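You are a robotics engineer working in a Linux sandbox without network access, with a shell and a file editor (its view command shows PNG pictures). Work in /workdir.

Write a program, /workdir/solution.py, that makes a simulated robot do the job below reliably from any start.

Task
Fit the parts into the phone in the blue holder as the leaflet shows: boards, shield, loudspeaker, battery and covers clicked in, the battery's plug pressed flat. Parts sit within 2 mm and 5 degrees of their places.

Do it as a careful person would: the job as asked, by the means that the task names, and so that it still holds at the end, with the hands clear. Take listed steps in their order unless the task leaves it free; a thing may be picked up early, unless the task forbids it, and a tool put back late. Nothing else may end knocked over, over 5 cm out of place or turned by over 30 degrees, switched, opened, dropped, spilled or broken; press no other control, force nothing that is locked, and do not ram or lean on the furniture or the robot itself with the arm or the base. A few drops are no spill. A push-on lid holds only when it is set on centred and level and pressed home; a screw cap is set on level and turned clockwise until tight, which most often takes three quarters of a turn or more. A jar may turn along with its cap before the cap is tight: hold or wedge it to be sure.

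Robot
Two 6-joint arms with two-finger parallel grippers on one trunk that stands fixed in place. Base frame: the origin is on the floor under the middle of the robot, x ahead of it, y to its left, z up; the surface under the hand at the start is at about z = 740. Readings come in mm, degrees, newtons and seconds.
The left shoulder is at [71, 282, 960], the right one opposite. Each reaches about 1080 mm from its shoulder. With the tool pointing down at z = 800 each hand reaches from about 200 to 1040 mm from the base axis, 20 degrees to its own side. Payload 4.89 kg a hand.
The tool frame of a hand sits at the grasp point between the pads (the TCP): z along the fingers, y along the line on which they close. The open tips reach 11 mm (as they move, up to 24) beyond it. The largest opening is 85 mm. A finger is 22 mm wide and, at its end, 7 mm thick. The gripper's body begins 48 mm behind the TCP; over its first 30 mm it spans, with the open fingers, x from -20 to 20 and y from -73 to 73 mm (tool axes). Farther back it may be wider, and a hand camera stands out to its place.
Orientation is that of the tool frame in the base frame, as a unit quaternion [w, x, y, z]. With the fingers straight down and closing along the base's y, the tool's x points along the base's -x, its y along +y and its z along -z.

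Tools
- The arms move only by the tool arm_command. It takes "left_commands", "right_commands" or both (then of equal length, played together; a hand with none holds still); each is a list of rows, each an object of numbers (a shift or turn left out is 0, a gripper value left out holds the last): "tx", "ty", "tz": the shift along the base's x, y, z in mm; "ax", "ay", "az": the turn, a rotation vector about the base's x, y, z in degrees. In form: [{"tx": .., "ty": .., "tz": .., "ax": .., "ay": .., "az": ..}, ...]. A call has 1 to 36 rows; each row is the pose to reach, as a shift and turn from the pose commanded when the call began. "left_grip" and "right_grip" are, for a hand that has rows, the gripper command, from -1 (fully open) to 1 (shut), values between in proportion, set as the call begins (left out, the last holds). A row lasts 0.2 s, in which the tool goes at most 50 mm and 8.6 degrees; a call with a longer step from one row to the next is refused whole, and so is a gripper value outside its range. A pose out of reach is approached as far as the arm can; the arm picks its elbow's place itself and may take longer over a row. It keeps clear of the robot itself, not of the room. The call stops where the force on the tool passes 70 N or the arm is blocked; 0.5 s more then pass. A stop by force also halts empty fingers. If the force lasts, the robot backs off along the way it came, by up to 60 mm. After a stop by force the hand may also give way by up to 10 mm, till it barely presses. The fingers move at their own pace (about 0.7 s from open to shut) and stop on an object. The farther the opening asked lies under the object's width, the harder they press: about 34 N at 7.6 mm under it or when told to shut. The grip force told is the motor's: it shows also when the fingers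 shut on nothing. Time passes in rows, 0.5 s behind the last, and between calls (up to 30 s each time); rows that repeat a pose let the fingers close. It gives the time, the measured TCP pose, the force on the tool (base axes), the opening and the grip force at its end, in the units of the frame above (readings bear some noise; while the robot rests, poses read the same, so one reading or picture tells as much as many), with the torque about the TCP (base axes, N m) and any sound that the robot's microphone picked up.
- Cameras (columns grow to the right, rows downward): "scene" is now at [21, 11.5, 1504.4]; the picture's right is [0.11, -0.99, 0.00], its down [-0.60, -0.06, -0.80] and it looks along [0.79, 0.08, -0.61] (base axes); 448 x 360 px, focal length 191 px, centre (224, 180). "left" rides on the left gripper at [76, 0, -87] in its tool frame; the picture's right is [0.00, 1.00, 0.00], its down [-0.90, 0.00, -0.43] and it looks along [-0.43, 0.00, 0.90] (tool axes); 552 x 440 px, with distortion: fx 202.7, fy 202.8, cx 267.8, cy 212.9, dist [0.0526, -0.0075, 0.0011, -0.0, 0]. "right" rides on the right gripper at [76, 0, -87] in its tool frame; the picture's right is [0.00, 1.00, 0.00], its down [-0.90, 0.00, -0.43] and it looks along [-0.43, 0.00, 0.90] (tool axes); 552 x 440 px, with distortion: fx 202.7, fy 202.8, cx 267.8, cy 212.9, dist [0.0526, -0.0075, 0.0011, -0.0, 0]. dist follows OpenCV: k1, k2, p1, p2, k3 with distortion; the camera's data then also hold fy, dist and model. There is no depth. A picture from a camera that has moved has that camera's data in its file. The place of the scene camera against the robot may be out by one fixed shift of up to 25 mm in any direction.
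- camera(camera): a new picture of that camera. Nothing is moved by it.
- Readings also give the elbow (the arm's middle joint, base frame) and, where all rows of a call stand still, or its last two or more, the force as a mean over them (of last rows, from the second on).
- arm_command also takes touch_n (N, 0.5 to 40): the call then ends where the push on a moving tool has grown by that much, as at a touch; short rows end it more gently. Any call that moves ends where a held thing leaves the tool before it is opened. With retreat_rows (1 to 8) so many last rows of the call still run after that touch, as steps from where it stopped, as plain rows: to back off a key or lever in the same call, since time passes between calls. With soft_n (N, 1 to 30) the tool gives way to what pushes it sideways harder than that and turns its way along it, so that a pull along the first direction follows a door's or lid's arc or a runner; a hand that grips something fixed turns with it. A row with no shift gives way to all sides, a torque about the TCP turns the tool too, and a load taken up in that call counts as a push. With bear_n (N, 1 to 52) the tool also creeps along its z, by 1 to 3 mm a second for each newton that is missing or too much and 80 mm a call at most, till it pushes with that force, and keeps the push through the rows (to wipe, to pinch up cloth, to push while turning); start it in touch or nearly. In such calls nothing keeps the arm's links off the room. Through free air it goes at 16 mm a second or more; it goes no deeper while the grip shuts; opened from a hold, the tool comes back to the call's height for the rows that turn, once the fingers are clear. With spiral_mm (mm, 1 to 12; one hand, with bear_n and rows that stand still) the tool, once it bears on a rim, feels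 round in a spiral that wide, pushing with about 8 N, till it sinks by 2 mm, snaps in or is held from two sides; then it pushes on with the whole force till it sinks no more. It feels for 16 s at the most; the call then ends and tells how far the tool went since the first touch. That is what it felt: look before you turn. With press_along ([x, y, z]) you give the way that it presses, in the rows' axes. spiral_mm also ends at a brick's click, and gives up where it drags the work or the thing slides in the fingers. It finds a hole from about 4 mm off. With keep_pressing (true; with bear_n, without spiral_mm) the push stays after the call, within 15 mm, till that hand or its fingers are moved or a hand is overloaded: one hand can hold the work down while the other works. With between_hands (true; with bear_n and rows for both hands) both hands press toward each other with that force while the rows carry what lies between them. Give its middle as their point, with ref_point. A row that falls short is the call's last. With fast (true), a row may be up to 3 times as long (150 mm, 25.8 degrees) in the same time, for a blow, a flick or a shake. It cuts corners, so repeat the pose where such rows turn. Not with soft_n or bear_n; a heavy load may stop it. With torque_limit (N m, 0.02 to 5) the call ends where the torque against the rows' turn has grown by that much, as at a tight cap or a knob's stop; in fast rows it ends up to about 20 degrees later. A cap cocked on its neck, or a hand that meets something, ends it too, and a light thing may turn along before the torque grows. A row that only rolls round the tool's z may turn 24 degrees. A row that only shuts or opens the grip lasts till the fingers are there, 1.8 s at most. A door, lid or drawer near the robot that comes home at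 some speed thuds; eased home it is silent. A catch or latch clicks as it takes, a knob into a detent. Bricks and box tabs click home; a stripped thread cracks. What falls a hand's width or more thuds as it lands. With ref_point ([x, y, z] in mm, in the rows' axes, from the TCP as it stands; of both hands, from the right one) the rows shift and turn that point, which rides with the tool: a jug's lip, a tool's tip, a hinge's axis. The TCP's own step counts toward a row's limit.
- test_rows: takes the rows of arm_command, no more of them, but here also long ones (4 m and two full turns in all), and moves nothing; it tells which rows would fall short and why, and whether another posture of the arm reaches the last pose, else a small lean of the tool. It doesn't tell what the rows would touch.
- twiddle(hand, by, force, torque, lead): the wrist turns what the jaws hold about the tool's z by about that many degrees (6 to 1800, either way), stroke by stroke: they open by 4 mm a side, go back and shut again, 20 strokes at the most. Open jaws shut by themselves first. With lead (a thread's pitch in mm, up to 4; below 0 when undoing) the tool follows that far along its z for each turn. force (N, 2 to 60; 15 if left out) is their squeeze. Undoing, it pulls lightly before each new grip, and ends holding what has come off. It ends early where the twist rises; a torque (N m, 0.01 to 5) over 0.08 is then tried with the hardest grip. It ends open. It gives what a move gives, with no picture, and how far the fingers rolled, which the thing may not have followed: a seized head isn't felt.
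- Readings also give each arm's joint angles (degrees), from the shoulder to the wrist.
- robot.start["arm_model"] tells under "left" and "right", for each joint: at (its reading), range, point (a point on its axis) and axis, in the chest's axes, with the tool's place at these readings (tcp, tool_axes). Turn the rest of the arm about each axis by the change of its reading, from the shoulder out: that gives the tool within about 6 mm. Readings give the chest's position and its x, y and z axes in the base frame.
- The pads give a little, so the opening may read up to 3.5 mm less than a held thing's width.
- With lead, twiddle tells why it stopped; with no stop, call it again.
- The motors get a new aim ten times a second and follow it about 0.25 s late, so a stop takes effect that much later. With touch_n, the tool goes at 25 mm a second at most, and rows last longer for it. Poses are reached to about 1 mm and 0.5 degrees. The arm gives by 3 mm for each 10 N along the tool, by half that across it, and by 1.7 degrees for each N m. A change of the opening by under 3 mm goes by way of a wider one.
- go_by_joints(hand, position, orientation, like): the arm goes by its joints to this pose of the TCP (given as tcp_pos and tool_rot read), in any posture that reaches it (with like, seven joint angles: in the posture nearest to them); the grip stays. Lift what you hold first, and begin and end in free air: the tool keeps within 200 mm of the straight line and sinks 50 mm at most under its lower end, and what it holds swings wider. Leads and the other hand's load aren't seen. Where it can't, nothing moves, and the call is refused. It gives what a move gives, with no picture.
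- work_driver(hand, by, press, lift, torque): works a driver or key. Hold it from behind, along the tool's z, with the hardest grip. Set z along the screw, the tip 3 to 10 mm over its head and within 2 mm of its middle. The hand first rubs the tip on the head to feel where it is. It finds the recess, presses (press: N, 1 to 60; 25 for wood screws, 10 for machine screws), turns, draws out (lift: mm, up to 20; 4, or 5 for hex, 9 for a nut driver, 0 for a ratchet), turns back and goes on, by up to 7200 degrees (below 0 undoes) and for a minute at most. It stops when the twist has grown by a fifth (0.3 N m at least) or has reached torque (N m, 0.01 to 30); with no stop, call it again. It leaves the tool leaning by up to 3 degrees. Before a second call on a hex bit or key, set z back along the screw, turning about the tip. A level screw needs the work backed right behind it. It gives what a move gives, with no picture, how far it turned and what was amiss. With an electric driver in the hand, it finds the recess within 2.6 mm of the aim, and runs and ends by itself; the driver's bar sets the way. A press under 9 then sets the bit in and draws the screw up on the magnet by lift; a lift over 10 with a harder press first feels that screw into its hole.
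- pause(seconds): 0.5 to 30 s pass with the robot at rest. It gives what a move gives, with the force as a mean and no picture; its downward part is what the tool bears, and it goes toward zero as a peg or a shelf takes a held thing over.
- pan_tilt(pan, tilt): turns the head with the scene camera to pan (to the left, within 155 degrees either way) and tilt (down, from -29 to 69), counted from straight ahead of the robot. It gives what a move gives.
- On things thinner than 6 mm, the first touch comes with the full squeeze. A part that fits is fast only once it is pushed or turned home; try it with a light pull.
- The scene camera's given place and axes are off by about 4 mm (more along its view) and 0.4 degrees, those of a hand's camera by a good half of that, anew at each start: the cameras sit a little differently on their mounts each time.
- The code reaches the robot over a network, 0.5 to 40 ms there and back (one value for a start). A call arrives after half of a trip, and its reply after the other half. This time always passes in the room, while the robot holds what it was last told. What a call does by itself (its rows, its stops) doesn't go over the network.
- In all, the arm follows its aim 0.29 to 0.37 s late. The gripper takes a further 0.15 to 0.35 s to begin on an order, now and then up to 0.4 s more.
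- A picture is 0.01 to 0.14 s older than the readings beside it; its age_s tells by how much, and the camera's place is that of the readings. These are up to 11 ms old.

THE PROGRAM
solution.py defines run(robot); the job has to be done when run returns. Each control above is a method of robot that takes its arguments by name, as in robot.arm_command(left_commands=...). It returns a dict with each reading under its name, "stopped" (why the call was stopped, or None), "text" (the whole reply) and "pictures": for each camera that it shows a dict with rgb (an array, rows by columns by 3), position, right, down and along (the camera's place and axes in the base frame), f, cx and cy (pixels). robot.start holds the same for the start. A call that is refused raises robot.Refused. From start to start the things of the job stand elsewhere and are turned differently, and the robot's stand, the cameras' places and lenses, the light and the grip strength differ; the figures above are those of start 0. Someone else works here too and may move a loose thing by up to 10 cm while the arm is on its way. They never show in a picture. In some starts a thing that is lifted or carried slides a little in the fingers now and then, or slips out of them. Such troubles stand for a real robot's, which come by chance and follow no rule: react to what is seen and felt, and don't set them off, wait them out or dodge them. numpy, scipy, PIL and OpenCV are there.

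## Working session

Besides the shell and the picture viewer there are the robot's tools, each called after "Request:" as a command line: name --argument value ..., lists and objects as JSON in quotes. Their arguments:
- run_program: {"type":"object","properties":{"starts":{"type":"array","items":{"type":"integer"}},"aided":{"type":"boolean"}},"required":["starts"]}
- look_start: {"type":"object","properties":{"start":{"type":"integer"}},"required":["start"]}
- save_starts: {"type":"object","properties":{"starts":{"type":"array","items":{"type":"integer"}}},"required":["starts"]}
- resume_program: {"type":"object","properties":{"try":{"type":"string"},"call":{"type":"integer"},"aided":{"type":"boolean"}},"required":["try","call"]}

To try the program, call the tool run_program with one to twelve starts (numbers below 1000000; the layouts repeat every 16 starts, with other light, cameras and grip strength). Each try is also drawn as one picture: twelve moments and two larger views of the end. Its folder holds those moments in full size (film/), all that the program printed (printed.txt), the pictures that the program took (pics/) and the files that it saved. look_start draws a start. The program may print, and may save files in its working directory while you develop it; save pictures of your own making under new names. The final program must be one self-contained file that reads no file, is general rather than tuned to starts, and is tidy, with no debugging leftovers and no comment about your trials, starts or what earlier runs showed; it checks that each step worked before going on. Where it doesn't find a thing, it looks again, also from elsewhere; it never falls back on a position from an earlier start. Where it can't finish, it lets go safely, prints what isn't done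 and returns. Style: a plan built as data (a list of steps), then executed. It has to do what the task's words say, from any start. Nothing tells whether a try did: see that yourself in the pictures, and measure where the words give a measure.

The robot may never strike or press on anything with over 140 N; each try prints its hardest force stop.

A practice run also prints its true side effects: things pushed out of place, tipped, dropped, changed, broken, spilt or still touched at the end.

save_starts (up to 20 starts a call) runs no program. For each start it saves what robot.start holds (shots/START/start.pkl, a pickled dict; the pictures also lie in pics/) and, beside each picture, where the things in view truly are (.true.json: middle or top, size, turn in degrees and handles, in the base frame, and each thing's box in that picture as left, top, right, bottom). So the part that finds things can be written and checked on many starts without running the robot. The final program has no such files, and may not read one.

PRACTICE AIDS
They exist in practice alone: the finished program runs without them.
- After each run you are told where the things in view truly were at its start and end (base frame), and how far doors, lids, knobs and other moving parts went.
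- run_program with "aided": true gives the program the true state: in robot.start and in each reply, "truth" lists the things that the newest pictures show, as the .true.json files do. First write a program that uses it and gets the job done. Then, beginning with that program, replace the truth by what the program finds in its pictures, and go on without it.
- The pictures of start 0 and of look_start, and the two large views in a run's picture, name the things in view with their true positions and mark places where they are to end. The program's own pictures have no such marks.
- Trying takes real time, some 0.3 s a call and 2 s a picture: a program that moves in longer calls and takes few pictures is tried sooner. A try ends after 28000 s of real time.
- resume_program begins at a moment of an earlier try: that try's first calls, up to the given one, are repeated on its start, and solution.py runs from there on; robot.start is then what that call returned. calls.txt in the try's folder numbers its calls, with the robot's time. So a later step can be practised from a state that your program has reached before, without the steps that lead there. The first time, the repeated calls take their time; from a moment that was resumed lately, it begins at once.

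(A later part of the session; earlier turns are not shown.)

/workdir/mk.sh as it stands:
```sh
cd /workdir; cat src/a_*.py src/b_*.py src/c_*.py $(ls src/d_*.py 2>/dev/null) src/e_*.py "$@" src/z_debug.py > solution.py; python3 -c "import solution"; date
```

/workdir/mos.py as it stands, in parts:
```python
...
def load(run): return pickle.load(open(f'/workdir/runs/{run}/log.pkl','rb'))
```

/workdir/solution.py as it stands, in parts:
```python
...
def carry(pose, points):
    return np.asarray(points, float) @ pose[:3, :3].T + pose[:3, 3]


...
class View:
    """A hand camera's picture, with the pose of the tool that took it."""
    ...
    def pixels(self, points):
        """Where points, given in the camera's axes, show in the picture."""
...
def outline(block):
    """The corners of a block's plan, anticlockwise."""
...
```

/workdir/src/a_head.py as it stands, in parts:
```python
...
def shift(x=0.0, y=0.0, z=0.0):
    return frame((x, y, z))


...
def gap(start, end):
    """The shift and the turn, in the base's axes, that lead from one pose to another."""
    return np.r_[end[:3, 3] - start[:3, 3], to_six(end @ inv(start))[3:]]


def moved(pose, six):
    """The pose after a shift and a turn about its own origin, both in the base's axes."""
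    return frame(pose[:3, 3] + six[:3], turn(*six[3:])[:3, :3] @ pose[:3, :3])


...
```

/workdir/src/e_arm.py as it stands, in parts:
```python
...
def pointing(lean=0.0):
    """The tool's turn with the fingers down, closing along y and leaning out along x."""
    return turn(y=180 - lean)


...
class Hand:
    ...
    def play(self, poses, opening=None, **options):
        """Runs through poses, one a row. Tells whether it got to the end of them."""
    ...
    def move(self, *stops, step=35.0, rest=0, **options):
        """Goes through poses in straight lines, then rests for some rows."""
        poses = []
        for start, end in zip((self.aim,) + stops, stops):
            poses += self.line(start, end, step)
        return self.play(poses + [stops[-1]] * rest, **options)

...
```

Request:
run_program --starts '[12,13]' --aided true

```text
start 12: the program ran to its end; ended at 398 s after 301 calls; force stops 0; side effects: none; picture: runs/010_start12/film.png
truly, at the start (base frame, mm): main camera middle [674.0, 314.0, 755.0], turned -102.0 degrees; wide camera middle [750.0, 355.0, 755.0], turned -116.0 degrees; front camera middle [657.0, 259.0, 754.0], turned -104.0 degrees; earpiece middle [693.0, 373.0, 754.0], turned -113.0 degrees; main board middle [733.0, 300.0, 754.0], turned -105.0 degrees; copper shield can middle [714.0, 240.0, 752.0], turned -112.0 degrees; charging board middle [790.0, -182.0, 754.0], turned -68.0 degrees; loudspeaker box middle [773.0, -129.0, 754.0], turned -79.0 degrees; yellow-edged phone battery middle [689.0, -195.0, 754.0], turned -71.0 degrees; main board cover middle [809.0, 303.0, 752.0], turned -111.0 degrees; white antenna cover middle [807.0, -237.0, 752.0], turned -69.0 degrees; steel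 heater tube middle [695.0, 455.0, 789.0], turned -90.0 degrees; knurled ring nut middle [620.0, 465.0, 747.0], turned -90.0 degrees; new heater middle [755.0, 455.0, 782.0], turned -90.0 degrees; small parts board middle [743.0, 292.0, 746.0], turned -108.0 degrees; heater stand middle [755.0, 455.0, 753.0], turned -90.0 degrees
truly, at the end (base frame, mm): main camera middle [739.0, 120.0, 756.0], turned -90.0 degrees; wide camera middle [739.0, 101.0, 756.0], turned -90.0 degrees; earpiece middle [769.0, 128.0, 757.0], turned -90.0 degrees; vibration motor middle [785.0, 226.0, 754.0], turned -108.0 degrees; main board middle [773.0, 103.0, 755.0], turned -90.0 degrees; copper shield can middle [775.0, 107.0, 757.0], turned -89.0 degrees; loudspeaker box middle [773.0, -129.0, 754.0], turned -79.0 degrees; yellow-edged phone battery middle [689.0, -195.0, 754.0], turned -71.0 degrees; main board cover middle [809.0, 303.0, 752.0], turned -111.0 degrees; white antenna cover middle [807.0, -237.0, 752.0], turned -69.0 degrees; steel heater tube middle [695.0, 455.0, 789.0], turned -90.0 degrees; heater stand middle [755.0, 455.0, 753.0], turned -90.0 degrees; small parts board middle [743.0, 292.0, 746.0], turned -108.0 degrees; purple cloth middle [785.0, -528.0, 761.0], its own corners [[711.0, -482.0, 747.0], [776.0, -546.0, 740.0], [742.0, -577.0, 758.0], [811.0, -437.0, 742.0]], 24% lying open; battery ribbon plug middle [681.0, -147.0, 761.0], turned to 45.0 degrees (shut 0.0, open 70.0); battery parts board middle [747.0, -195.0, 746.0], turned -73.0 degrees
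truly, parts that move: battery ribbon plug turns from 0 (shut) to 70 (open) degrees: 45 at the start, 45 to 45 on the way, 45 at the end
81.3] e [-0.34 -0.33 -5.55 -0.01  0.18 -0.07] F [-0.7 -0.2  0.3] w 24.1 0.2
  placed [-0.3   0.41  0.    0.    0.    0.18] 1.0352835655212402 truth dx 0.00 dy 0.50 yaw 1.0 tilt 0 z [756.0, 757.0] call 293
[296] touch t 389.5 p [773.8 106.3 783.5] e [0. 0. 0. 0. 0. 0.] F [-0.3 -0.4  1.1] w 0.0 24.0
  touch z [-56.26   9.12   7.01] expected 6.55
[297] bear t 391.8 p [773.7 106.3 783.1] e [-0.1   0.   -0.4  -0.   -0.22  0.  ] F [-2.   1.1 10.1] w 0.0 23.9
  z [-56.26   9.12   6.61]
real 559 cpu 5

start 13: the program ran to its end; ended at 389 s after 295 calls; force stops 0; side effects: none; picture: runs/010_start13/film.png
truly, at the start (base frame, mm): main camera middle [619.0, 261.0, 755.0], turned -103.0 degrees; wide camera middle [696.0, 301.0, 755.0], turned -117.0 degrees; front camera middle [601.0, 206.0, 754.0], turned -105.0 degrees; earpiece middle [639.0, 320.0, 754.0], turned -114.0 degrees; vibration motor middle [729.0, 171.0, 754.0], turned -109.0 degrees; main board middle [678.0, 246.0, 754.0], turned -106.0 degrees; copper shield can middle [658.0, 187.0, 752.0], turned -113.0 degrees; charging board middle [752.0, -237.0, 754.0], turned -83.0 degrees; loudspeaker box middle [750.0, -182.0, 754.0], turned -94.0 degrees; yellow-edged phone battery middle [651.0, -223.0, 754.0], turned -86.0 degrees; main board cover middle [754.0, 247.0, 752.0], turned -112.0 degrees; white antenna cover middle [754.0, -295.0, 752.0], turned -84.0 degrees; steel heater tube middle [695.0, 405.0, 789.0], turned -90.0 degrees; knurled ring nut middle [620.0, 415.0, 747.0], turned -90.0 degrees; new heater middle [755.0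, 405.0, 782.0], turned -90.0 degrees; burnt heater middle [815.0, 405.0, 782.0], turned -90.0 degrees
truly, at the end (base frame, mm): main camera middle [740.0, 70.0, 756.0], turned -90.0 degrees; wide camera middle [740.0, 51.0, 756.0], turned -90.0 degrees; earpiece middle [768.0, 75.0, 755.0], turned -91.0 degrees; vibration motor middle [728.0, 170.0, 754.0], turned -108.0 degrees; main board middle [773.0, 53.0, 755.0], turned -90.0 degrees; loudspeaker box middle [750.0, -182.0, 754.0], turned -94.0 degrees; yellow-edged phone battery middle [651.0, -223.0, 754.0], turned -86.0 degrees; main board cover middle [754.0, 246.0, 752.0], turned -111.0 degrees; white antenna cover middle [754.0, -295.0, 752.0], turned -84.0 degrees; steel heater tube middle [695.0, 405.0, 789.0], turned -90.0 degrees; knurled ring nut middle [620.0, 415.0, 747.0], turned -90.0 degrees; new heater middle [755.0, 405.0, 782.0], turned -90.0 degrees; heater stand middle [755.0, 405.0, 753.0], turned -90.0 degrees; small parts board middle [687.0, 236.0, 746.0], turned -108.0 degrees; burnt heater middle [815.0, 405.0, 782.0], turned -90.0 degrees; battery parts board middle [707.0, -239.0, 746.0], turned -88.0 degrees
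.7] e [ 0.93 -0.3  -5.76 -0.09  0.24 -0.12] F [ 0.6 -0.2  1.2] w 23.7 0.1
  placed [-1.28  0.04  0.    0.    0.    0.44] 0.3254117965698242 truth dx -131.00 dy -115.50 yaw -12.0 tilt 4 z [751.0, 754.0] call 287
[290] touch t 380.4 p [774.8  58.  782.6] e [ 0.  0.  0.  0. -0. -0.] F [1.3 0.8 0.8] w 0.4 32.8
  touch z [-57.73   9.7    6.11] expected 6.55
[291] bear t 382.7 p [775.  57. 782.] e [ 0.2 -1.  -0.6  0.  -0.  -0. ] F [-1.8  1.   9.1] w 0.4 33.2
  z [-56.73   9.9    5.51]
real 541 cpu 5
```

```bash
cd /workdir && grep -v '^$' runs/010_start12/printed.txt | cut -c1-260
```

```text
calib left [765.04  49.79 750.    -0.    -0.   -90.04] 1.616795015335083 [ 2.57 -0.1  -3.26 -0.22  0.07 -0.14] 0.8682166203739901 call 13
== front camera found [ 656.37  258.53  752.     -0.     -0.   -104.46] 1.1245254278182983
  settle (7, array([-0.03,  0.23, -0.07]))
[26] closed t 37.7 p [656.8 258.2 779.7] e [-0.11 -0.06  2.23 -0.06 -0.45 -0.13] F [-0.4  0.3  4.7] w 0.8 0.2
   # 27 ['stopped in row 3 (left hand): the held thing left the tool; the commanded pose is now the measured one']
  before [-0.35  0.01 -0.07  0.22  0.14  2.56] 0.7742321491241455 held [-0.3   0.71 -0.06  0.21  0.14 -0.18] 1.8614521026611328 {'name': 'front camera', 'centre': [657.0, 258.0, 754.0], 'size': [8.0, 8.0, 4.0], 'yaw': -103.0, 'tilt': 0, 'foot_top_z': [752.0, 7
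  phone [764.83  49.9  750.    -0.    -0.   -90.08] 1.7743053436279297
  settle (5, array([ 0.11, -0.13, -0.17]))
[36] hover t 49.4 p [788.2 124.5 783.1] e [-0.52 -0.02  0.27  0.14  0.02 -0.21] F [-0.4 -0.3  0.1] w 3.7 0.1
[38] open t 51.3 p [788.2 124.5 783.1] e [-0.52 -0.02  0.27  0.14  0.02 -0.21] F [0.2 0.1 0.3] w 13.0 0.2
  placed [-1.26 -1.37  0.    0.    0.    5.11] 0.43606114387512207 truth dx -133.25 dy -132.00 yaw -13.0 tilt 0 z [752.0, 756.0] call 41
[44] touch t 62.0 p [788.2 124.6 781.5] e [ 0.  0.  0.  0. -0. -0.] F [0.5 0.3 1.2] w 0.0 23.8
  touch z [-74.74  23.57   5.01] expected 6.9
[45] bear t 64.3 p [788.  123.7 780. ] e [-0.2  -0.9  -1.5   0.02 -0.22 -0.11] F [-1.2  0.9  9.5] w 0.0 24.0
  z [-73.85  23.48   3.51]
== earpiece found [ 693.08  372.91  752.     -0.     -0.   -112.35] 1.0758024454116821
  settle (11, array([-0.22, -0.29, -0.19]))
[63] closed t 87.8 p [692.  372.8 777.6] e [-1.28 -0.87 -6.08 -0.09  0.13 -0.13] F [0.1 0.8 0.5] w 6.7 29.5
  before [ 0.07 -0.27 -0.19  0.09  0.13  0.3 ] 1.0284607410430908 held [ 0.01  0.84 -0.19  0.09  0.14 -0.55] 1.2324970960617065 {'name': 'earpiece', 'centre': [694.0, 372.0, 778.0], 'size': [7.0, 15.0, 4.0], 'yaw': -113.0, 'tilt': 0, 'foot_top_z': [776.0, 780.
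  phone [765.02  49.58 750.     0.     0.   -89.98] 1.8271173238754272
   # 75 ['stopped in row 3 (left hand): the held thing left the tool; the commanded pose is now the measured one']
  settle (16, array([-0.09, -0.16, -0.19]))
[84] hover t 114.4 p [767.3 125.3 783.1] e [ 0.45  1.17  0.68  0.02 -0.09 -0.11] F [-0.7 -0.4 -0.3] w 1.9 0.1
[86] open t 116.3 p [767.2 125.4 783. ] e [ 0.35  1.27  0.58  0.02 -0.09 -0.11] F [-0.6 -0.5  0. ] w 10.8 0.1
  placed [-0.37 -0.35  0.    0.    0.    0.09] 0.679680585861206 truth dx -0.50 dy 0.00 yaw 0.0 tilt 0 z [753.0, 757.0] call 89
[92] touch t 126.5 p [768.4 125.  783.1] e [ 0.  0.  0.  0.  0. -0.] F [-0.1 -1.1 -0.2] w 0.2 24.0
  touch z [-75.49   3.7    6.61] expected 6.5
[93] bear t 128.8 p [768.4 124.9 782.7] e [ 0.   -0.1  -0.4  -0.2  -0.22 -0.16] F [-0.8 -2.  10.1] w 0.2 24.0
  z [-75.3    3.8    6.21]
== wide camera found [ 749.77  355.22  752.     -0.     -0.   -114.58] 1.1242218017578125
  settle (8, array([ 0.37, -0.08, -0.23]))
[108] closed t 148.5 p [749.4 355.4 777.7] e [-0.25  1.27 -5.53  0.02  0.11  0.23] F [0.3 0.2 0. ] w 11.1 11.7
  before [-0.15  0.48 -0.23  0.11  0.02 -0.53] 1.0065146684646606 held [ 0.01  1.02 -0.22  0.11  0.02  0.43] 1.882571816444397 {'name': 'wide camera', 'centre': [750.0, 354.0, 779.0], 'size': [11.0, 11.0, 5.0], 'yaw': -115.0, 'tilt': 0, 'foot_top_z': [777.0, 7
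  phone [764.77  49.69 750.    -0.    -0.   -90.06] 1.7530767917633057
  settle (24, array([ 0.05,  0.25, -0.13]))
[138] hover t 186.7 p [736.6 100.7 783.5] e [-1.31  0.62 -5.12 -0.09  0.46  0.02] F [ 0.  -0.1  0.2] w 10.6 12.2
[140] open t 188.6 p [736.6 100.7 783.6] e [-1.31  0.62 -5.02 -0.09  0.46  0.02] F [ 0.5  1.  -0.1] w 15.4 0.0
  placed [-0.13 -1.22  0.    0.    0.    0.58] 0.6800872683525085 truth dx 0.00 dy -1.00 yaw 0.0 tilt 0 z [753.0, 758.0] call 143
[146] touch t 196.1 p [738.2 101.6 784.5] e [ 0.  0.  0. -0.  0. -0.] F [-0.5  0.1  0.8] w 0.1 23.9
  touch z [-51.78 -26.48   8.01] expected 7.9
[147] bear t 198.4 p [738.4 101.5 784. ] e [ 0.2  -0.1  -0.5  -0.   -0.25  0.  ] F [ 0.5  1.4 10.1] w 0.1 24.3
  z [-51.68 -26.17   7.51]
== main camera found [ 674.27  313.72  752.     -0.     -0.   -102.65] 1.1409424543380737
  settle (13, array([ 0.07, -0.08, -0.16]))
[167] closed t 226.1 p [674.2 313.8 777.7] e [ 0.13 -0.31 -4.71  0.33 -0.15 -0.1 ] F [0.3 0.9 0.6] w 14.0 12.8
  before [ 0.09 -0.18 -0.16 -0.08 -0.35  0.39] 1.1186087131500244 held [ 0.12  0.18 -0.16 -0.08 -0.35  0.44] 1.8139228820800781 {'name': 'main camera', 'centre': [675.0, 315.0, 780.0], 'size': [14.0, 14.0, 5.0], 'yaw': -103.0, 'tilt': 0, 'foot_top_z': [778.0, 
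  phone [765.04  49.33 750.    -0.    -0.   -90.02] 1.694593906402588
  settle (24, array([ 0.36, -0.2 ,  0.14]))
[197] hover t 263.9 p [738.8 118.7 782.8] e [-0.43  0.14 -4.42  0.22 -0.04  0.  ] F [0.5 1.5 2.6] w 14.0 13.4
[199] open t 265.7 p [738.7 118.3 782.7] e [-0.53 -0.26 -4.52  0.1  -0.04  0.  ] F [-0.9  0.1  3.9] w 18.3 0.2
  placed [-0.17 -0.37  0.    0.    0.    0.34] 0.889326810836792 truth dx 0.00 dy 0.00 yaw 0.0 tilt 0 z [753.0, 759.0] call 202
[205] touch t 273.3 p [738.3 119.9 785. ] e [ 0.  0.  0. -0. -0.  0.] F [ 0.2 -0.2  0.3] w 0.0 23.4
  touch z [-70.65 -26.57   8.51] expected 8.2
[206] bear t 275.6 p [738.7 119.7 784.5] e [ 0.4  -0.2  -0.5   0.11 -0.22  0.02] F [-0.9  1.5  9.8] w 0.0 23.4
  z [-70.51 -26.07   8.01]
== main board found [ 732.8   299.53  752.     -0.     -0.   -104.56] 1.334594488143921
  settle (6, array([-0.8 ,  0.33, -0.09]))
[219] closed t 292.3 p [733.6 299.2 775.4] e [ 0.88 -0.26 -5.22  0.    0.    0.08] F [-0.4 -0.1 -0.3] w 32.2 12.6
  before [-0.06 -0.86 -0.09  0.    0.   -0.12] 1.3088858127593994 held [-0.   -0.68 -0.09  0.    0.   -0.04] 1.1875319480895996 {'name': 'main board', 'centre': [732.0, 299.0, 779.0], 'size': [32.0, 47.0, 3.0], 'yaw': -104.0, 'tilt': 0, 'foot_top_z': [777.0, 7
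  phone [765.01  49.47 750.    -0.    -0.   -90.14] 1.6086331605911255
  settle (20, array([ 0.11, -0.15,  0.21]))
[244] hover t 323.6 p [773.2 102.6 780. ] e [ 0.76  0.07 -3.65  0.23 -0.23  0.21] F [-0.1  1.   3.6] w 32.2 12.8
[246] open t 326.0 p [773.2 102.6 780.4] e [ 0.76  0.07 -3.25  0.11 -0.23  0.09] F [ 0.2 -0.7  0.3] w 36.1 0.0
  placed [ 0.07  0.87  0.    0.    0.   -0.37] 0.8817428350448608 truth dx 0.00 dy 0.50 yaw 0.0 tilt 0 z [754.0, 758.0] call 249
   # 252 ['heard: snap']
[252] touch t 333.8 p [772.9 102.2 782.5] e [ 0.  0.  0. -0. -0. -0.] F [ 0.6  0.1 -0.2] w 0.0 24.5
  touch z [-52.8    7.96   6.01] expected 6.0
[253] bear t 336.1 p [772.8 102.2 782.1] e [-0.1   0.   -0.4  -0.   -0.11 -0.  ] F [-1.6  0.5  9.4] w 0.0 24.1
  z [-52.8    7.91   5.61]
== copper shield can found [ 714.18  240.39  752.     -0.     -0.   -111.85] 1.1566119194030762
  settle (10, array([ 0.08, -0.41,  0.09]))
[270] closed t 357.9 p [714.1 240.8 774.9] e [-0.05  0.25 -5.75 -0.34  0.07 -0.16] F [ 0.2 -0.6  0.2] w 20.3 12.5
  before [-0.02  0.07  0.09 -0.06  0.34  0.5 ] 0.942529022693634 held [-0.01 -0.14  0.09 -0.07  0.34 -0.51] 1.1563422679901123 {'name': 'copper shield can', 'centre': [715.0, 240.0, 777.0], 'size': [20.0, 25.0, 2.0], 'yaw': -112.0, 'tilt': 0, 'foot_top_z': [77
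  phone [765.    49.89 750.     0.     0.   -89.98] 1.6743245124816895
   # 275 ['heard: snap']
   # 283 ['heard: pop']
   # 284 ['heard: snap']
  settle (13, array([-0.  , -0.18, -0.01]))
[288] hover t 380.1 p [774.6 107.2 781.3] e [-0.34 -0.33 -5.55 -0.01  0.07 -0.07] F [-0.1 -0.5 -1.3] w 20.3 11.8
[290] open t 381.8 p [774.6 107.2 781.3] e [-0.34 -0.33 -5.55 -0.01  0.18 -0.07] F [-0.7 -0.2  0.3] w 24.1 0.2
  placed [-0.3   0.41  0.    0.    0.    0.18] 1.0352835655212402 truth dx 0.00 dy 0.50 yaw 1.0 tilt 0 z [756.0, 757.0] call 293
[296] touch t 389.5 p [773.8 106.3 783.5] e [0. 0. 0. 0. 0. 0.] F [-0.3 -0.4  1.1] w 0.0 24.0
  touch z [-56.26   9.12   7.01] expected 6.55
[297] bear t 391.8 p [773.7 106.3 783.1] e [-0.1   0.   -0.4  -0.   -0.22  0.  ] F [-2.   1.1 10.1] w 0.0 23.9
  z [-56.26   9.12   6.61]
real 559 cpu 5
```

```bash
cd /workdir && grep -v '^$' runs/010_start13/printed.txt | cut -c1-170
```

```text
calib left [765.08   0.08 750.     0.     0.   -89.81] 1.6394544124603272 [ 0.27  1.03  2.25 -0.19  0.34 -0.19] 0.8047040496261407 call 13
== front camera found [ 600.41  206.16  752.     -0.     -0.   -102.87] 1.3120793104171753
  settle (3, array([-0.09, -0.34,  0.23]))
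   # 22 ['stopped in row 4 (left hand): the held thing left the tool; the commanded pose is now the measured one']
[22] closed t 35.1 p [600.5 206.2 780.3] e [ 0.  0.  0. -0. -0.  0.] F [-1.1 -0.2  1.5] w 4.2 0.0
  before [ 0.21  0.01  0.23  0.14 -0.21  0.16] 0.8920915722846985 held [-2.18 -2.45  0.22  0.15 -0.21 -2.73] 0.4965376853942871 {'name': 'front camera', 'centre': [598.0,
  phone [765.18   0.2  750.     0.     0.   -89.85] 1.6945219039916992
  settle (4, array([-0.2 , -0.03,  0.13]))
[31] hover t 46.1 p [791.8  72.9 782.8] e [ 0.49  0.01 -0.38 -0.1   0.2  -0.02] F [-0.3 -1.1  1.3] w 3.9 1.2
[33] open t 48.1 p [791.8  73.1 782.7] e [ 0.49  0.21 -0.48 -0.1   0.08 -0.02] F [-0.3  1.1  2.9] w 12.0 0.1
  placed [ 0.24 -0.14  0.    0.    0.    3.55] 0.28733256459236145 truth dx -117.25 dy -191.00 yaw 166.0 tilt 180 z [745.0, 749.0] call 36
[39] touch t 58.5 p [788.9  74.9 781.7] e [ 0.  0.  0.  0.  0. -0.] F [0.5 0.4 1.2] w 0.2 33.0
  touch z [-74.51  24.16   5.21] expected 6.9
[40] bear t 60.8 p [789.5  74.4 780.3] e [ 0.6  -0.5  -1.4   0.14  0.   -0.09] F [-0.7 -0.5  9.5] w 0.2 33.2
  z [-74.07  24.76   3.81]
== earpiece found [ 638.69  319.89  752.     -0.     -0.   -113.86] 1.0805959701538086
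  settle (8, array([ 0.09, -0.01,  0.11]))
[55] closed t 80.5 p [638.6 319.9 777.3] e [ 0.53  0.21 -6.13  0.11 -0.02 -0.38] F [-0.7 -0.5  0.4] w 6.7 18.1
  before [-0.01  0.41  0.11  0.02 -0.11  1.11] 1.027266263961792 held [-0.3   0.61  0.11  0.02 -0.11 -0.76] 1.5456416606903076 {'name': 'earpiece', 'centre': [639.0, 319.
  phone [765.32   0.43 750.     0.     0.   -89.71] 1.6896286010742188
  settle (24, array([0.44, 0.28, 0.41]))
[85] hover t 118.6 p [766.9  75.3 782.6] e [ 0.46 -0.32 -6.09  0.23  0.09 -0.24] F [-0.3  0.8  0.5] w 7.1 18.8
[87] open t 120.5 p [767.   75.3 782.6] e [ 0.56 -0.32 -6.09  0.23  0.09 -0.24] F [-1.   0.1 -0.4] w 11.4 0.0
  placed [-0.11  0.55  0.    0.    0.   -0.81] 0.8723174929618835 truth dx -0.50 dy 0.00 yaw -2.0 tilt 0 z [753.0, 757.0] call 90
[93] touch t 127.8 p [768.9  75.  783.4] e [ 0.  0.  0.  0. -0. -0.] F [-0.2 -0.5  0.4] w 0.0 32.6
  touch z [-74.63   4.16   6.91] expected 6.5
[94] bear t 130.1 p [769.   74.6 782.9] e [ 0.1  -0.4  -0.5   0.09 -0.11  0.14] F [-2.   0.9 11.6] w 0.0 32.9
  z [-74.27   4.31   6.41]
== wide camera found [ 695.71  301.05  752.     -0.     -0.   -116.57] 1.5958538055419922
  settle (8, array([0.31, 0.25, 0.17]))
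[109] closed t 149.5 p [695.4 300.8 777.3] e [-0.58 -0.1  -5.9   0.    0.    0.08] F [ 0.2 -0.1 -0.5] w 10.9 22.7
  before [-0.33  0.21  0.17  0.   -0.    0.51] 1.2041717767715454 held [ 0.01  0.3   0.17  0.    0.   -0.39] 1.9364023208618164 {'name': 'wide camera', 'centre': [696.0, 
  phone [765.23   0.06 750.     0.     0.   -89.83] 1.7731715440750122
  settle (10, array([ 0.09, -0.01,  0.27]))
[124] hover t 168.3 p [738.7  51.  782.7] e [ 0.19 -0.05 -1.3  -0.12  0.11  0.01] F [-1.3  2.3 10.6] w 10.9 23.1
[126] open t 170.7 p [738.7  50.9 783. ] e [ 0.19 -0.15 -1.   -0.12  0.11  0.01] F [0.2 0.  0.2] w 15.1 0.1
  placed [-0.22 -0.6   0.    0.    0.    0.5 ] 0.8106054067611694 truth dx -1.00 dy 0.00 yaw 0.0 tilt 0 z [753.0, 758.0] call 129
[132] touch t 177.7 p [738.5  50.8 784.7] e [ 0.  0.  0.  0. -0.  0.] F [ 0.1 -0.5  1.2] w 0.0 32.6
  touch z [-50.81 -26.39   8.21] expected 7.9
[133] bear t 180.0 p [738.7  50.6 784.2] e [ 0.2  -0.2  -0.5   0.   -0.22  0.  ] F [-1.4  1.2  8.1] w 0.0 33.0
  z [-50.6  -26.09   7.71]
== main camera found [ 619.17  261.12  752.     -0.     -0.   -103.78] 1.3170344829559326
  settle (11, array([-0.53,  0.32, -0.06]))
[151] closed t 203.3 p [619.7 260.8 777.5] e [ 0.01 -0.3  -5.69  0.13  0.1  -0.22] F [ 0.8  0.5 -1.1] w 13.9 18.8
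  before [-0.15 -0.43 -0.06  0.13 -0.1   1.  ] 1.1756172180175781 held [-0.16 -0.13 -0.06  0.13 -0.1   0.1 ] 1.5509908199310303 {'name': 'main camera', 'centre': [619.0, 
  phone [765.14   0.29 750.     0.     0.   -89.88] 1.7208746671676636
  settle (17, array([-0.02,  0.13,  0.24]))
[173] hover t 230.9 p [739.2  69.9 782.7] e [ 0.17  0.   -2.62  0.24  0.1   0.09] F [-3.6  2.   6.2] w 13.9 18.8
[175] open t 233.2 p [739.2  69.9 782.9] e [ 0.17  0.   -2.42  0.13 -0.01  0.09] F [-0.2 -0.4  0.6] w 17.8 0.1
  placed [0.34 0.54 0.   0.   0.   0.57] 0.9094240069389343 truth dx 1.00 dy 1.00 yaw 0.0 tilt 0 z [753.0, 759.0] call 178
[181] touch t 240.5 p [738.6  70.7 784.9] e [ 0.  0.  0.  0. -0. -0.] F [-0.1  0.1 -0.1] w 0.0 32.6
  touch z [-70.51 -26.31   8.41] expected 8.2
[182] bear t 242.8 p [738.8  70.2 784.3] e [ 0.2  -0.5  -0.6   0.   -0.25 -0.  ] F [-1.9  1.5 10. ] w 0.0 32.7
  z [-70.01 -26.     7.81]
== main board found [ 677.41  245.74  752.     -0.     -0.   -105.41] 1.2563321590423584
  settle (7, array([-0.09,  0.14,  0.11]))
[196] closed t 260.7 p [677.5 245.6 775.2] e [ 0.33 -0.53 -5.81  0.07 -0.36  0.01] F [-1.   0.4  0.3] w 32.0 17.1
  before [-0.05 -0.18  0.11 -0.33 -0.16  0.05] 1.0824062824249268 held [-0.15  0.09  0.11 -0.33 -0.16  0.2 ] 1.1354776620864868 {'name': 'main board', 'centre': [677.0, 2
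  phone [765.25   0.18 750.     0.     0.   -89.69] 1.6636197566986084
  settle (24, array([0.44, 0.  , 0.21]))
[226] hover t 298.5 p [771.8  53.1 780. ] e [ 0.07  0.05 -4.54  0.07 -0.02 -0.11] F [-0.5  0.3  3.5] w 32.0 16.5
[228] open t 300.9 p [771.8  53.3 780.3] e [ 0.07  0.25 -4.24 -0.04 -0.02 -0.23] F [ 0.4  0.4 -0.4] w 36.5 0.1
  placed [-0.07  1.23  0.    0.    0.   -0.19] 0.9079849720001221 truth dx 0.00 dy 0.50 yaw 0.0 tilt 0 z [754.0, 758.0] call 231
   # 234 ['heard: snap']
[234] touch t 308.6 p [772.6  52.5 782.7] e [ 0.  0.  0. -0. -0.  0.] F [-0.2  0.2  1. ] w 0.1 33.2
  touch z [-52.26   7.99   6.21] expected 6.0
[235] bear t 310.9 p [772.6  52.4 782.3] e [ 0.   -0.1  -0.4   0.   -0.25  0.  ] F [-1.8  0.2 10.2] w 0.1 32.6
  z [-52.16   8.1    5.81]
== copper shield can found [ 655.92  185.38  752.     -0.     -0.   -101.76] 0.657620906829834
  settle (10, array([-0.08,  0.38,  0.19]))
[252] closed t 333.0 p [656.  185.6 775.7] e [ 0.49  0.8  -4.35  0.13  0.1  -0.28] F [-0.2  2.1  2.5] w 16.1 1.6
  before [ -2.18   1.46   0.2    0.2    0.16 -10.66] 1.050849437713623 held [-3.97 -5.13  0.18  0.21  0.14 -1.11] 0.5445632934570312 {'name': 'copper shield can', 'centre
  phone [765.4    0.26 750.     0.     0.   -89.84] 1.544273018836975
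  settle (24, array([-0.76,  0.29,  0.69]))
[282] hover t 370.7 p [780.9  52.9 781.6] e [ 0.93 -0.3  -5.86 -0.09  0.24 -0.12] F [0.3 0.1 0.3] w 15.7 0.1
[284] open t 372.4 p [780.9  52.9 781.7] e [ 0.93 -0.3  -5.76 -0.09  0.24 -0.12] F [ 0.6 -0.2  1.2] w 23.7 0.1
  placed [-1.28  0.04  0.    0.    0.    0.44] 0.3254117965698242 truth dx -131.00 dy -115.50 yaw -12.0 tilt 4 z [751.0, 754.0] call 287
[290] touch t 380.4 p [774.8  58.  782.6] e [ 0.  0.  0.  0. -0. -0.] F [1.3 0.8 0.8] w 0.4 32.8
  touch z [-57.73   9.7    6.11] expected 6.55
[291] bear t 382.7 p [775.  57. 782.] e [ 0.2 -1.  -0.6  0.  -0.  -0. ] F [-1.8  1.   9.1] w 0.4 33.2
  z [-56.73   9.9    5.51]
real 541 cpu 5
```

```bash
cd /workdir && cat > hist.py <<'EOF'
import pickle,sys
L=pickle.load(open(f'runs/{sys.argv[1]}/log.pkl','rb'))
last={}
for l in L:
    for n,t in l['truth'].items():
        k=(t.get('centre'),t.get('yaw'),t.get('tilt'),t.get('foot_top_z'))
        if n in last and last[n]!=k and (len(sys.argv)<3 or any(a in n for a in sys.argv[2:])): print(l['n'],n,k)
        last[n]=k
EOF
python3 hist.py 010_start13 shield "small parts" front motor cover
```

```text
24 front camera ([598.0, 192.0, 747.0], 76.0, 180, [745.0, 749.0])
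254 front camera ([598.0, 190.0, 747.0], 77.0, 180, [745.0, 749.0])
254 vibration motor ([728.0, 170.0, 754.0], -108.0, 0, [752.0, 756.0])
254 copper shield can ([659.0, 188.0, 752.0], -102.0, 4, [751.0, 754.0])
254 main board cover ([754.0, 246.0, 752.0], -111.0, 0, [750.0, 753.0])
254 small parts board ([687.0, 236.0, 746.0], -108.0, 0, [740.0, 752.0])
```

View /workdir/runs/010_start13/film.png

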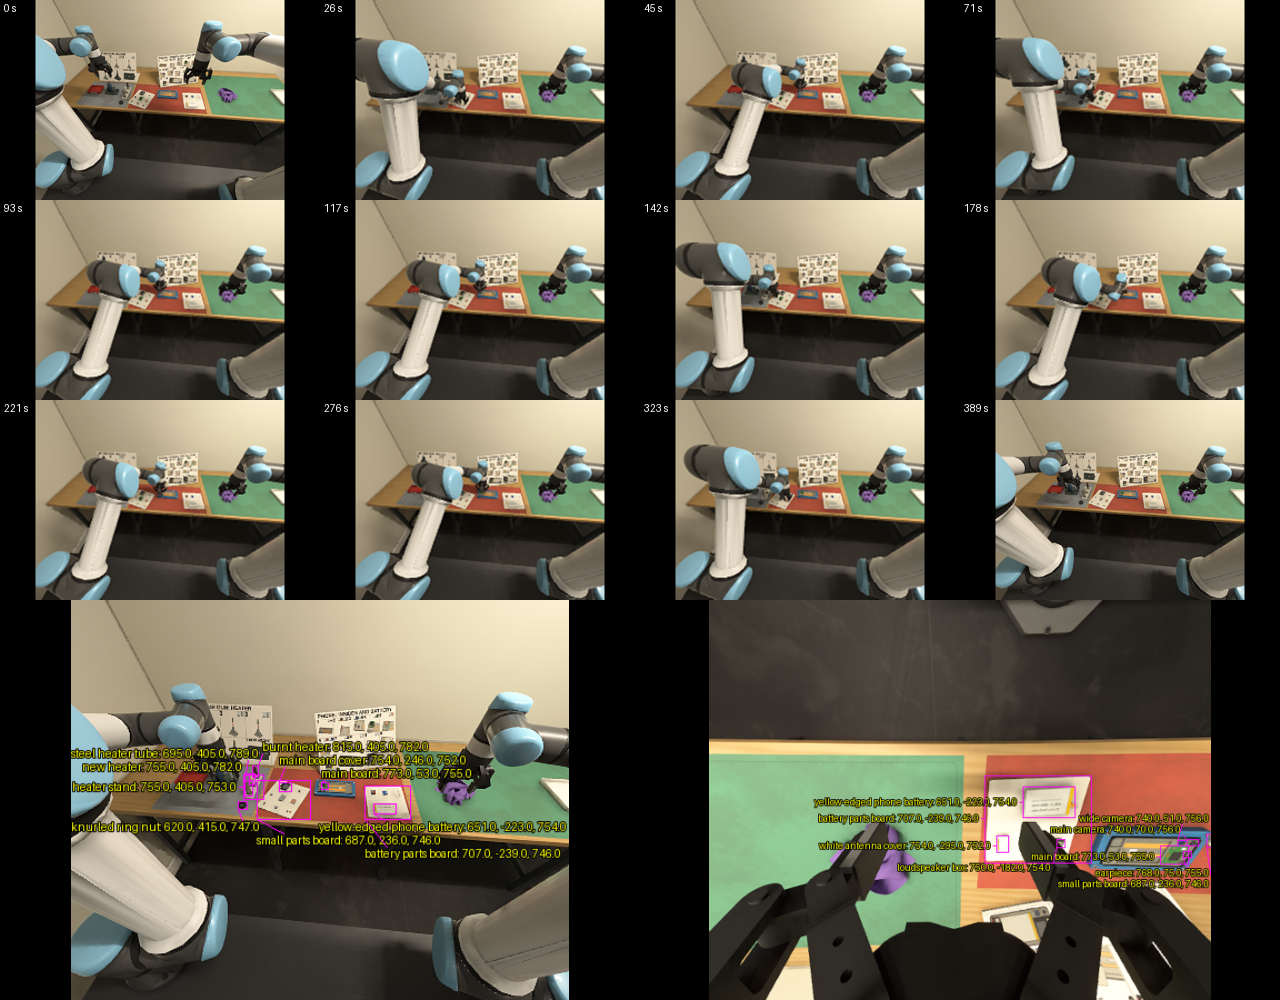

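```bash
cd /workdir && cat > vw.py <<'EOF'
import pickle,sys,cv2,numpy as np
import solution as S
def load(run): return pickle.load(open(f'/workdir/runs/{run}/log.pkl','rb'))
def view(l):
    rgb=cv2.imdecode(l['png'],1); fx,fy,cx,cy=l['lens']
    return S.View(dict(rgb=rgb,f=fx,fy=fy,cx=cx,cy=cy,dist=l['dist']),l['tool'],l['opening'],l['mount'],l['blur'])
def crop(v,at=None,half=(50,40),k=4,shapes=(),text=''):
    p=v.pixels(S.carry(S.inv(v.camera),at if at is not None else S.carry(v.tool,(0,0,28))))
    x0,y0=int(p[0])-half[0],int(p[1])-half[1]
    M=np.array([[k,0,-k*x0+(k-1)/2],[0,k,-k*y0+(k-1)/2]],float)
    im=cv2.warpAffine(v.rgb.astype(np.uint8),M,(2*half[0]*k,2*half[1]*k),flags=cv2.INTER_CUBIC)[...,::-1].copy()
    for blocks,pose,col in shapes:
        for b in blocks:
            q=v.pixels(S.carry(S.inv(v.camera)@pose,np.insert(S.outline(b),2,max(b.face,b.base),1)))
            cv2.polylines(im,[((q@M[:,:2].T+M[:,2])*16).astype(np.int32)],True,col,1,cv2.LINE_AA,4)
    cv2.putText(im,text,(3,14),0,.5,(0,255,255),1)
    return im
def sheet(ims,cols,name):
    while len(ims)%cols: ims.append(np.zeros_like(ims[0]))
    cv2.imwrite(name,np.vstack([np.hstack(ims[i:i+cols]) for i in range(0,len(ims),cols)]))
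if __name__=='__main__':
    L=load(sys.argv[1]); ns=[]
    for a in sys.argv[2].split(','):
        a=a.split('-'); ns+=[l for l in L if int(a[0])<=l['n']<=int(a[-1])]
    k=int(sys.argv[3]) if len(sys.argv)>3 else 4
    if k==1: sheet([cv2.putText(view(l).rgb.astype(np.uint8)[...,::-1].copy(),str(l['n']),(3,14),0,.5,(0,255,255),1) for l in ns],min(3,len(ns)),'/workdir/pics/v.png')
    else: sheet([crop(view(l),half=(200//k,160//k),k=k,text=f"{l['n']} {l['by'][-1]}") for l in ns],min(4,len(ns)),'/workdir/pics/v.png')
EOF
python3 vw.py 010_start13 13-24,186-254
```

```text
(no output)
```

View /workdir/pics/v.png

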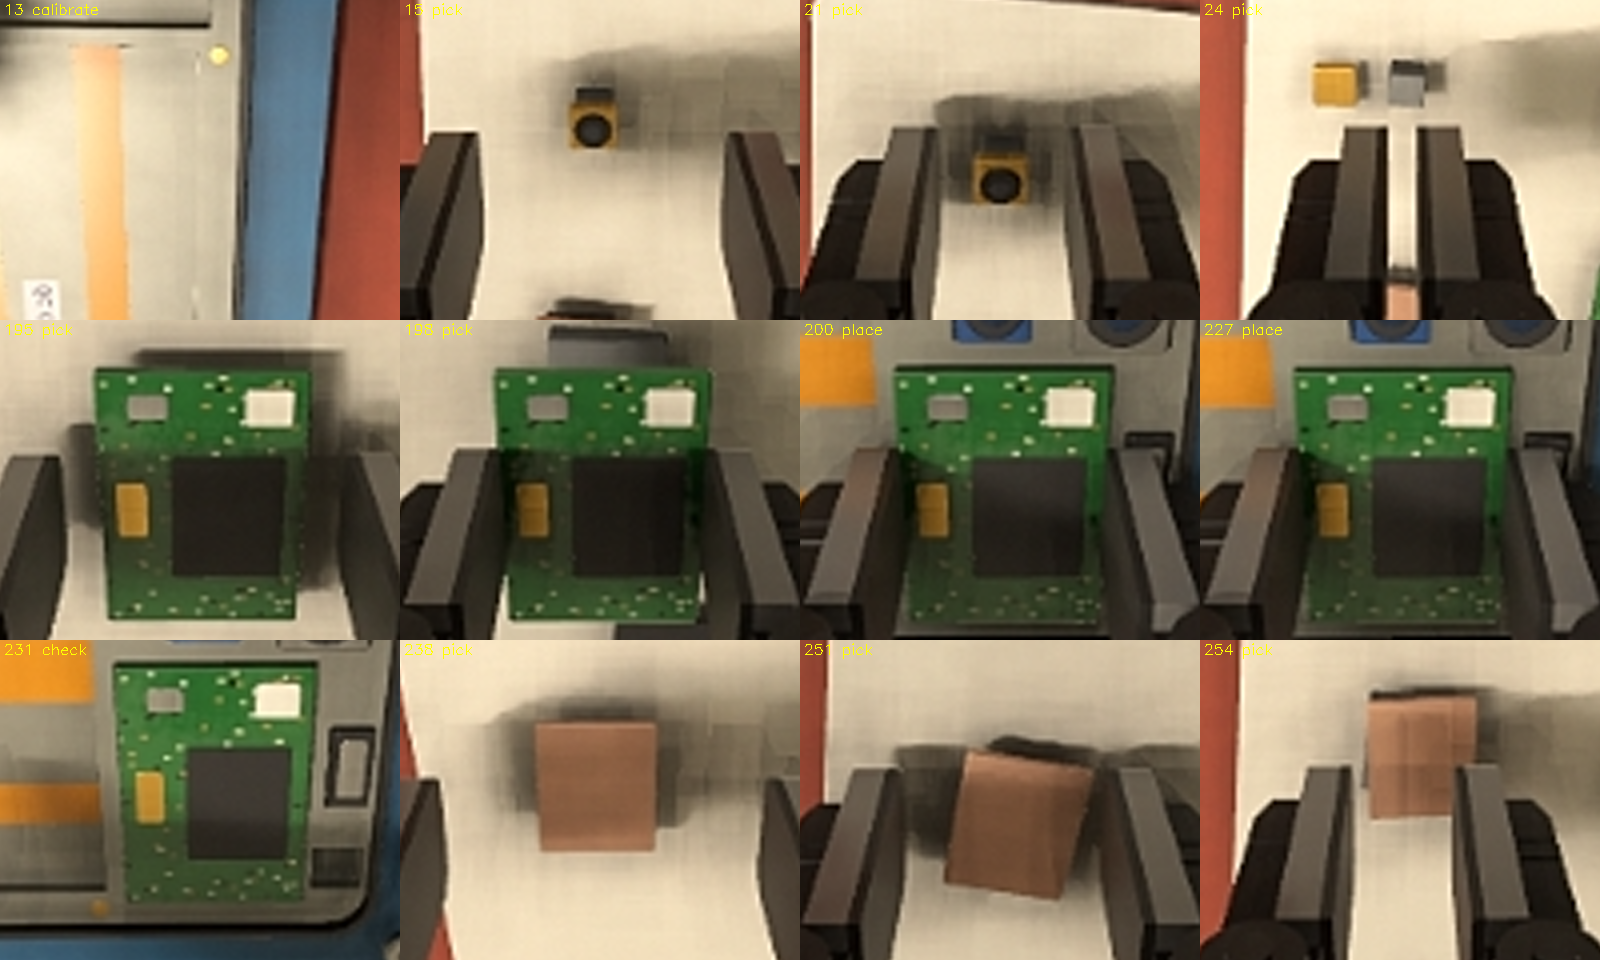

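```bash
cd /workdir && cat > e8.py <<'EOF'

def run(robot):
    hand = Hand(robot, 'left')
    rng = np.random.default_rng(0)
    base = shift(790, 110, 850) @ pointing()
    hand.move(base, rest=3)
    def test(name, offs, n=8):
        E = []
        for i in range(n):
            aim = moved(base, np.r_[rng.uniform(-2, 2, 3), 0, 0, 0])
            hand.play([moved(aim, np.r_[o, np.zeros(6 - len(o))]) for o in offs] + [aim]); E.append(gap(aim, hand.pose))
        print(name, 'rms', np.sqrt(np.mean(np.square(E), 0)), 'sd', np.std(E, 0))
    def ring(a, n, per, end=0.0, way=None):
        out = []
        for i in range(n):
            r = a + (end - a) * i / n; p = 2 * np.pi * i / per
            out.append(r * (np.array([np.cos(p), np.sin(p), np.cos(p + 0.8)]) if way is None else np.array(way) * np.cos(p)))
        return out
    test('ring 2 12 4', ring(2, 12, 4))
    test('ring 1.5 24 4', ring(1.5, 24, 4))
    test('ring 1 12 3', ring(1, 12, 3))
    test('alt 2 12', ring(2, 12, 2, way=(1, 1, 1)))
    test('alt 4 12', ring(4, 12, 2, way=(1, 1, 1)))
    test('ring 1.5 18 6', ring(1.5, 18, 6))
    test('rot 1 12', ring(1, 12, 4, way=(0, 0, 0, 1, 1, 1)))
    test('rot alt 2 12', ring(2, 12, 2, way=(0, 0, 0, 1, 1, 1)))
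EOF
sh mk.sh e8.py
```

```text
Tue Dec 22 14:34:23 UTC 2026
```

Request:
run_program --starts '[12,13]' --aided true

```text
start 12: the program ran to its end; ended at 243 s after 65 calls; force stops 0; side effects: none; picture: runs/011_start12/film.png
truly, at the start (base frame, mm): main camera middle [674.0, 314.0, 755.0], turned -102.0 degrees; wide camera middle [750.0, 355.0, 755.0], turned -116.0 degrees; front camera middle [657.0, 259.0, 754.0], turned -104.0 degrees; earpiece middle [693.0, 373.0, 754.0], turned -113.0 degrees; main board middle [733.0, 300.0, 754.0], turned -105.0 degrees; copper shield can middle [714.0, 240.0, 752.0], turned -112.0 degrees; charging board middle [790.0, -182.0, 754.0], turned -68.0 degrees; loudspeaker box middle [773.0, -129.0, 754.0], turned -79.0 degrees; yellow-edged phone battery middle [689.0, -195.0, 754.0], turned -71.0 degrees; main board cover middle [809.0, 303.0, 752.0], turned -111.0 degrees; white antenna cover middle [807.0, -237.0, 752.0], turned -69.0 degrees; steel heater tube middle [695.0, 455.0, 789.0], turned -90.0 degrees; knurled ring nut middle [620.0, 465.0, 747.0], turned -90.0 degrees; new heater middle [755.0, 455.0, 782.0], turned -90.0 degrees; small parts board middle [743.0, 292.0, 746.0], turned -108.0 degrees; heater stand middle [755.0, 455.0, 753.0], turned -90.0 degrees
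truly, at the end (base frame, mm): main camera middle [674.0, 314.0, 755.0], turned -102.0 degrees; wide camera middle [750.0, 355.0, 755.0], turned -116.0 degrees; front camera middle [657.0, 259.0, 754.0], turned -104.0 degrees; earpiece middle [693.0, 373.0, 754.0], turned -113.0 degrees; main board middle [733.0, 300.0, 754.0], turned -105.0 degrees; copper shield can middle [714.0, 240.0, 752.0], turned -112.0 degrees; charging board middle [790.0, -182.0, 754.0], turned -68.0 degrees; loudspeaker box middle [773.0, -129.0, 754.0], turned -79.0 degrees; yellow-edged phone battery middle [689.0, -195.0, 754.0], turned -71.0 degrees; main board cover middle [809.0, 303.0, 752.0], turned -111.0 degrees; white antenna cover middle [807.0, -237.0, 752.0], turned -69.0 degrees; empty phone frame middle [765.0, 50.0, 754.0], turned -90.0 degrees; phone leaflet middle [1011.0, 138.0, 873.0], turned -95.0 degrees; small parts board middle [743.0, 292.0, 746.0], turned -108.0 degrees; battery parts board middle [747.0, -195.0, 746.0], turned -73.0 degrees; burnt heater middle [815.0, 455.0, 782.0], turned -90.0 degrees
2 3 rms [0.29 0.35 0.33 0.   0.   0.  ] sd [0.29 0.35 0.31 0.   0.   0.  ]
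alt 2 12 rms [0.27 0.35 0.4  0.   0.   0.  ] sd [0.22 0.31 0.38 0.   0.   0.  ]
alt 4 12 rms [0.31 0.47 0.36 0.   0.   0.  ] sd [0.24 0.46 0.33 0.   0.   0.  ]
ring 1.5 18 6 rms [0.48 0.42 0.35 0.   0.   0.  ] sd [0.46 0.24 0.21 0.   0.   0.  ]
rot 1 12 rms [0.32 0.61 0.31 0.07 0.16 0.11] sd [0.31 0.48 0.26 0.06 0.11 0.04]
rot alt 2 12 rms [0.23 0.38 0.47 0.11 0.12 0.13] sd [0.19 0.25 0.45 0.1  0.07 0.06]
real 170 cpu 0

start 13: the program ran to its end; ended at 243 s after 65 calls; force stops 0; side effects: none; picture: runs/011_start13/film.png
truly, at the start (base frame, mm): main camera middle [619.0, 261.0, 755.0], turned -103.0 degrees; wide camera middle [696.0, 301.0, 755.0], turned -117.0 degrees; front camera middle [601.0, 206.0, 754.0], turned -105.0 degrees; earpiece middle [639.0, 320.0, 754.0], turned -114.0 degrees; vibration motor middle [729.0, 171.0, 754.0], turned -109.0 degrees; main board middle [678.0, 246.0, 754.0], turned -106.0 degrees; copper shield can middle [658.0, 187.0, 752.0], turned -113.0 degrees; charging board middle [752.0, -237.0, 754.0], turned -83.0 degrees; loudspeaker box middle [750.0, -182.0, 754.0], turned -94.0 degrees; yellow-edged phone battery middle [651.0, -223.0, 754.0], turned -86.0 degrees; main board cover middle [754.0, 247.0, 752.0], turned -112.0 degrees; white antenna cover middle [754.0, -295.0, 752.0], turned -84.0 degrees; steel heater tube middle [695.0, 405.0, 789.0], turned -90.0 degrees; knurled ring nut middle [620.0, 415.0, 747.0], turned -90.0 degrees; new heater middle [755.0, 405.0, 782.0], turned -90.0 degrees; burnt heater middle [815.0, 405.0, 782.0], turned -90.0 degrees
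truly, at the end (base frame, mm): main camera middle [619.0, 261.0, 755.0], turned -103.0 degrees; wide camera middle [696.0, 301.0, 755.0], turned -117.0 degrees; front camera middle [601.0, 206.0, 754.0], turned -105.0 degrees; earpiece middle [639.0, 320.0, 754.0], turned -114.0 degrees; vibration motor middle [729.0, 171.0, 754.0], turned -109.0 degrees; main board middle [678.0, 246.0, 754.0], turned -106.0 degrees; copper shield can middle [658.0, 187.0, 752.0], turned -113.0 degrees; charging board middle [752.0, -237.0, 754.0], turned -83.0 degrees; loudspeaker box middle [750.0, -182.0, 754.0], turned -94.0 degrees; yellow-edged phone battery middle [651.0, -223.0, 754.0], turned -86.0 degrees; main board cover middle [754.0, 247.0, 752.0], turned -112.0 degrees; white antenna cover middle [754.0, -295.0, 752.0], turned -84.0 degrees; empty phone frame middle [765.0, 0.0, 754.0], turned -90.0 degrees; small parts board middle [688.0, 238.0, 746.0], turned -109.0 degrees; phone leaflet middle [1017.0, -95.0, 873.0], turned -73.0 degrees; burnt heater middle [815.0, 405.0, 782.0], turned -90.0 degrees
2 3 rms [0.24 0.47 0.36 0.   0.   0.  ] sd [0.22 0.32 0.36 0.   0.   0.  ]
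alt 2 12 rms [0.36 0.49 0.26 0.   0.   0.  ] sd [0.28 0.28 0.25 0.   0.   0.  ]
alt 4 12 rms [0.51 0.52 0.49 0.   0.   0.  ] sd [0.39 0.46 0.49 0.   0.   0.  ]
ring 1.5 18 6 rms [0.39 0.4  0.37 0.   0.   0.  ] sd [0.26 0.29 0.36 0.   0.   0.  ]
rot 1 12 rms [0.42 0.39 0.43 0.12 0.11 0.1 ] sd [0.41 0.33 0.43 0.12 0.11 0.1 ]
rot alt 2 12 rms [0.34 0.59 0.41 0.14 0.16 0.14] sd [0.28 0.42 0.41 0.13 0.09 0.08]
real 184 cpu 1
```

```bash
cd /workdir && grep -h rms runs/011_start1*/printed.txt
```

```text
ring 2 12 4 rms [0.28 0.22 0.41 0.   0.   0.  ] sd [0.28 0.22 0.41 0.   0.   0.  ]
ring 1.5 24 4 rms [0.33 0.33 0.42 0.   0.   0.  ] sd [0.23 0.3  0.41 0.   0.   0.  ]
ring 1 12 3 rms [0.29 0.35 0.33 0.   0.   0.  ] sd [0.29 0.35 0.31 0.   0.   0.  ]
alt 2 12 rms [0.27 0.35 0.4  0.   0.   0.  ] sd [0.22 0.31 0.38 0.   0.   0.  ]
alt 4 12 rms [0.31 0.47 0.36 0.   0.   0.  ] sd [0.24 0.46 0.33 0.   0.   0.  ]
ring 1.5 18 6 rms [0.48 0.42 0.35 0.   0.   0.  ] sd [0.46 0.24 0.21 0.   0.   0.  ]
rot 1 12 rms [0.32 0.61 0.31 0.07 0.16 0.11] sd [0.31 0.48 0.26 0.06 0.11 0.04]
rot alt 2 12 rms [0.23 0.38 0.47 0.11 0.12 0.13] sd [0.19 0.25 0.45 0.1  0.07 0.06]
ring 2 12 4 rms [0.41 0.55 0.56 0.   0.   0.  ] sd [0.35 0.51 0.47 0.   0.   0.  ]
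ring 1.5 24 4 rms [0.41 0.27 0.53 0.   0.   0.  ] sd [0.4  0.25 0.51 0.   0.   0.  ]
ring 1 12 3 rms [0.24 0.47 0.36 0.   0.   0.  ] sd [0.22 0.32 0.36 0.   0.   0.  ]
alt 2 12 rms [0.36 0.49 0.26 0.   0.   0.  ] sd [0.28 0.28 0.25 0.   0.   0.  ]
alt 4 12 rms [0.51 0.52 0.49 0.   0.   0.  ] sd [0.39 0.46 0.49 0.   0.   0.  ]
ring 1.5 18 6 rms [0.39 0.4  0.37 0.   0.   0.  ] sd [0.26 0.29 0.36 0.   0.   0.  ]
rot 1 12 rms [0.42 0.39 0.43 0.12 0.11 0.1 ] sd [0.41 0.33 0.43 0.12 0.11 0.1 ]
rot alt 2 12 rms [0.34 0.59 0.41 0.14 0.16 0.14] sd [0.28 0.42 0.41 0.13 0.09 0.08]
```

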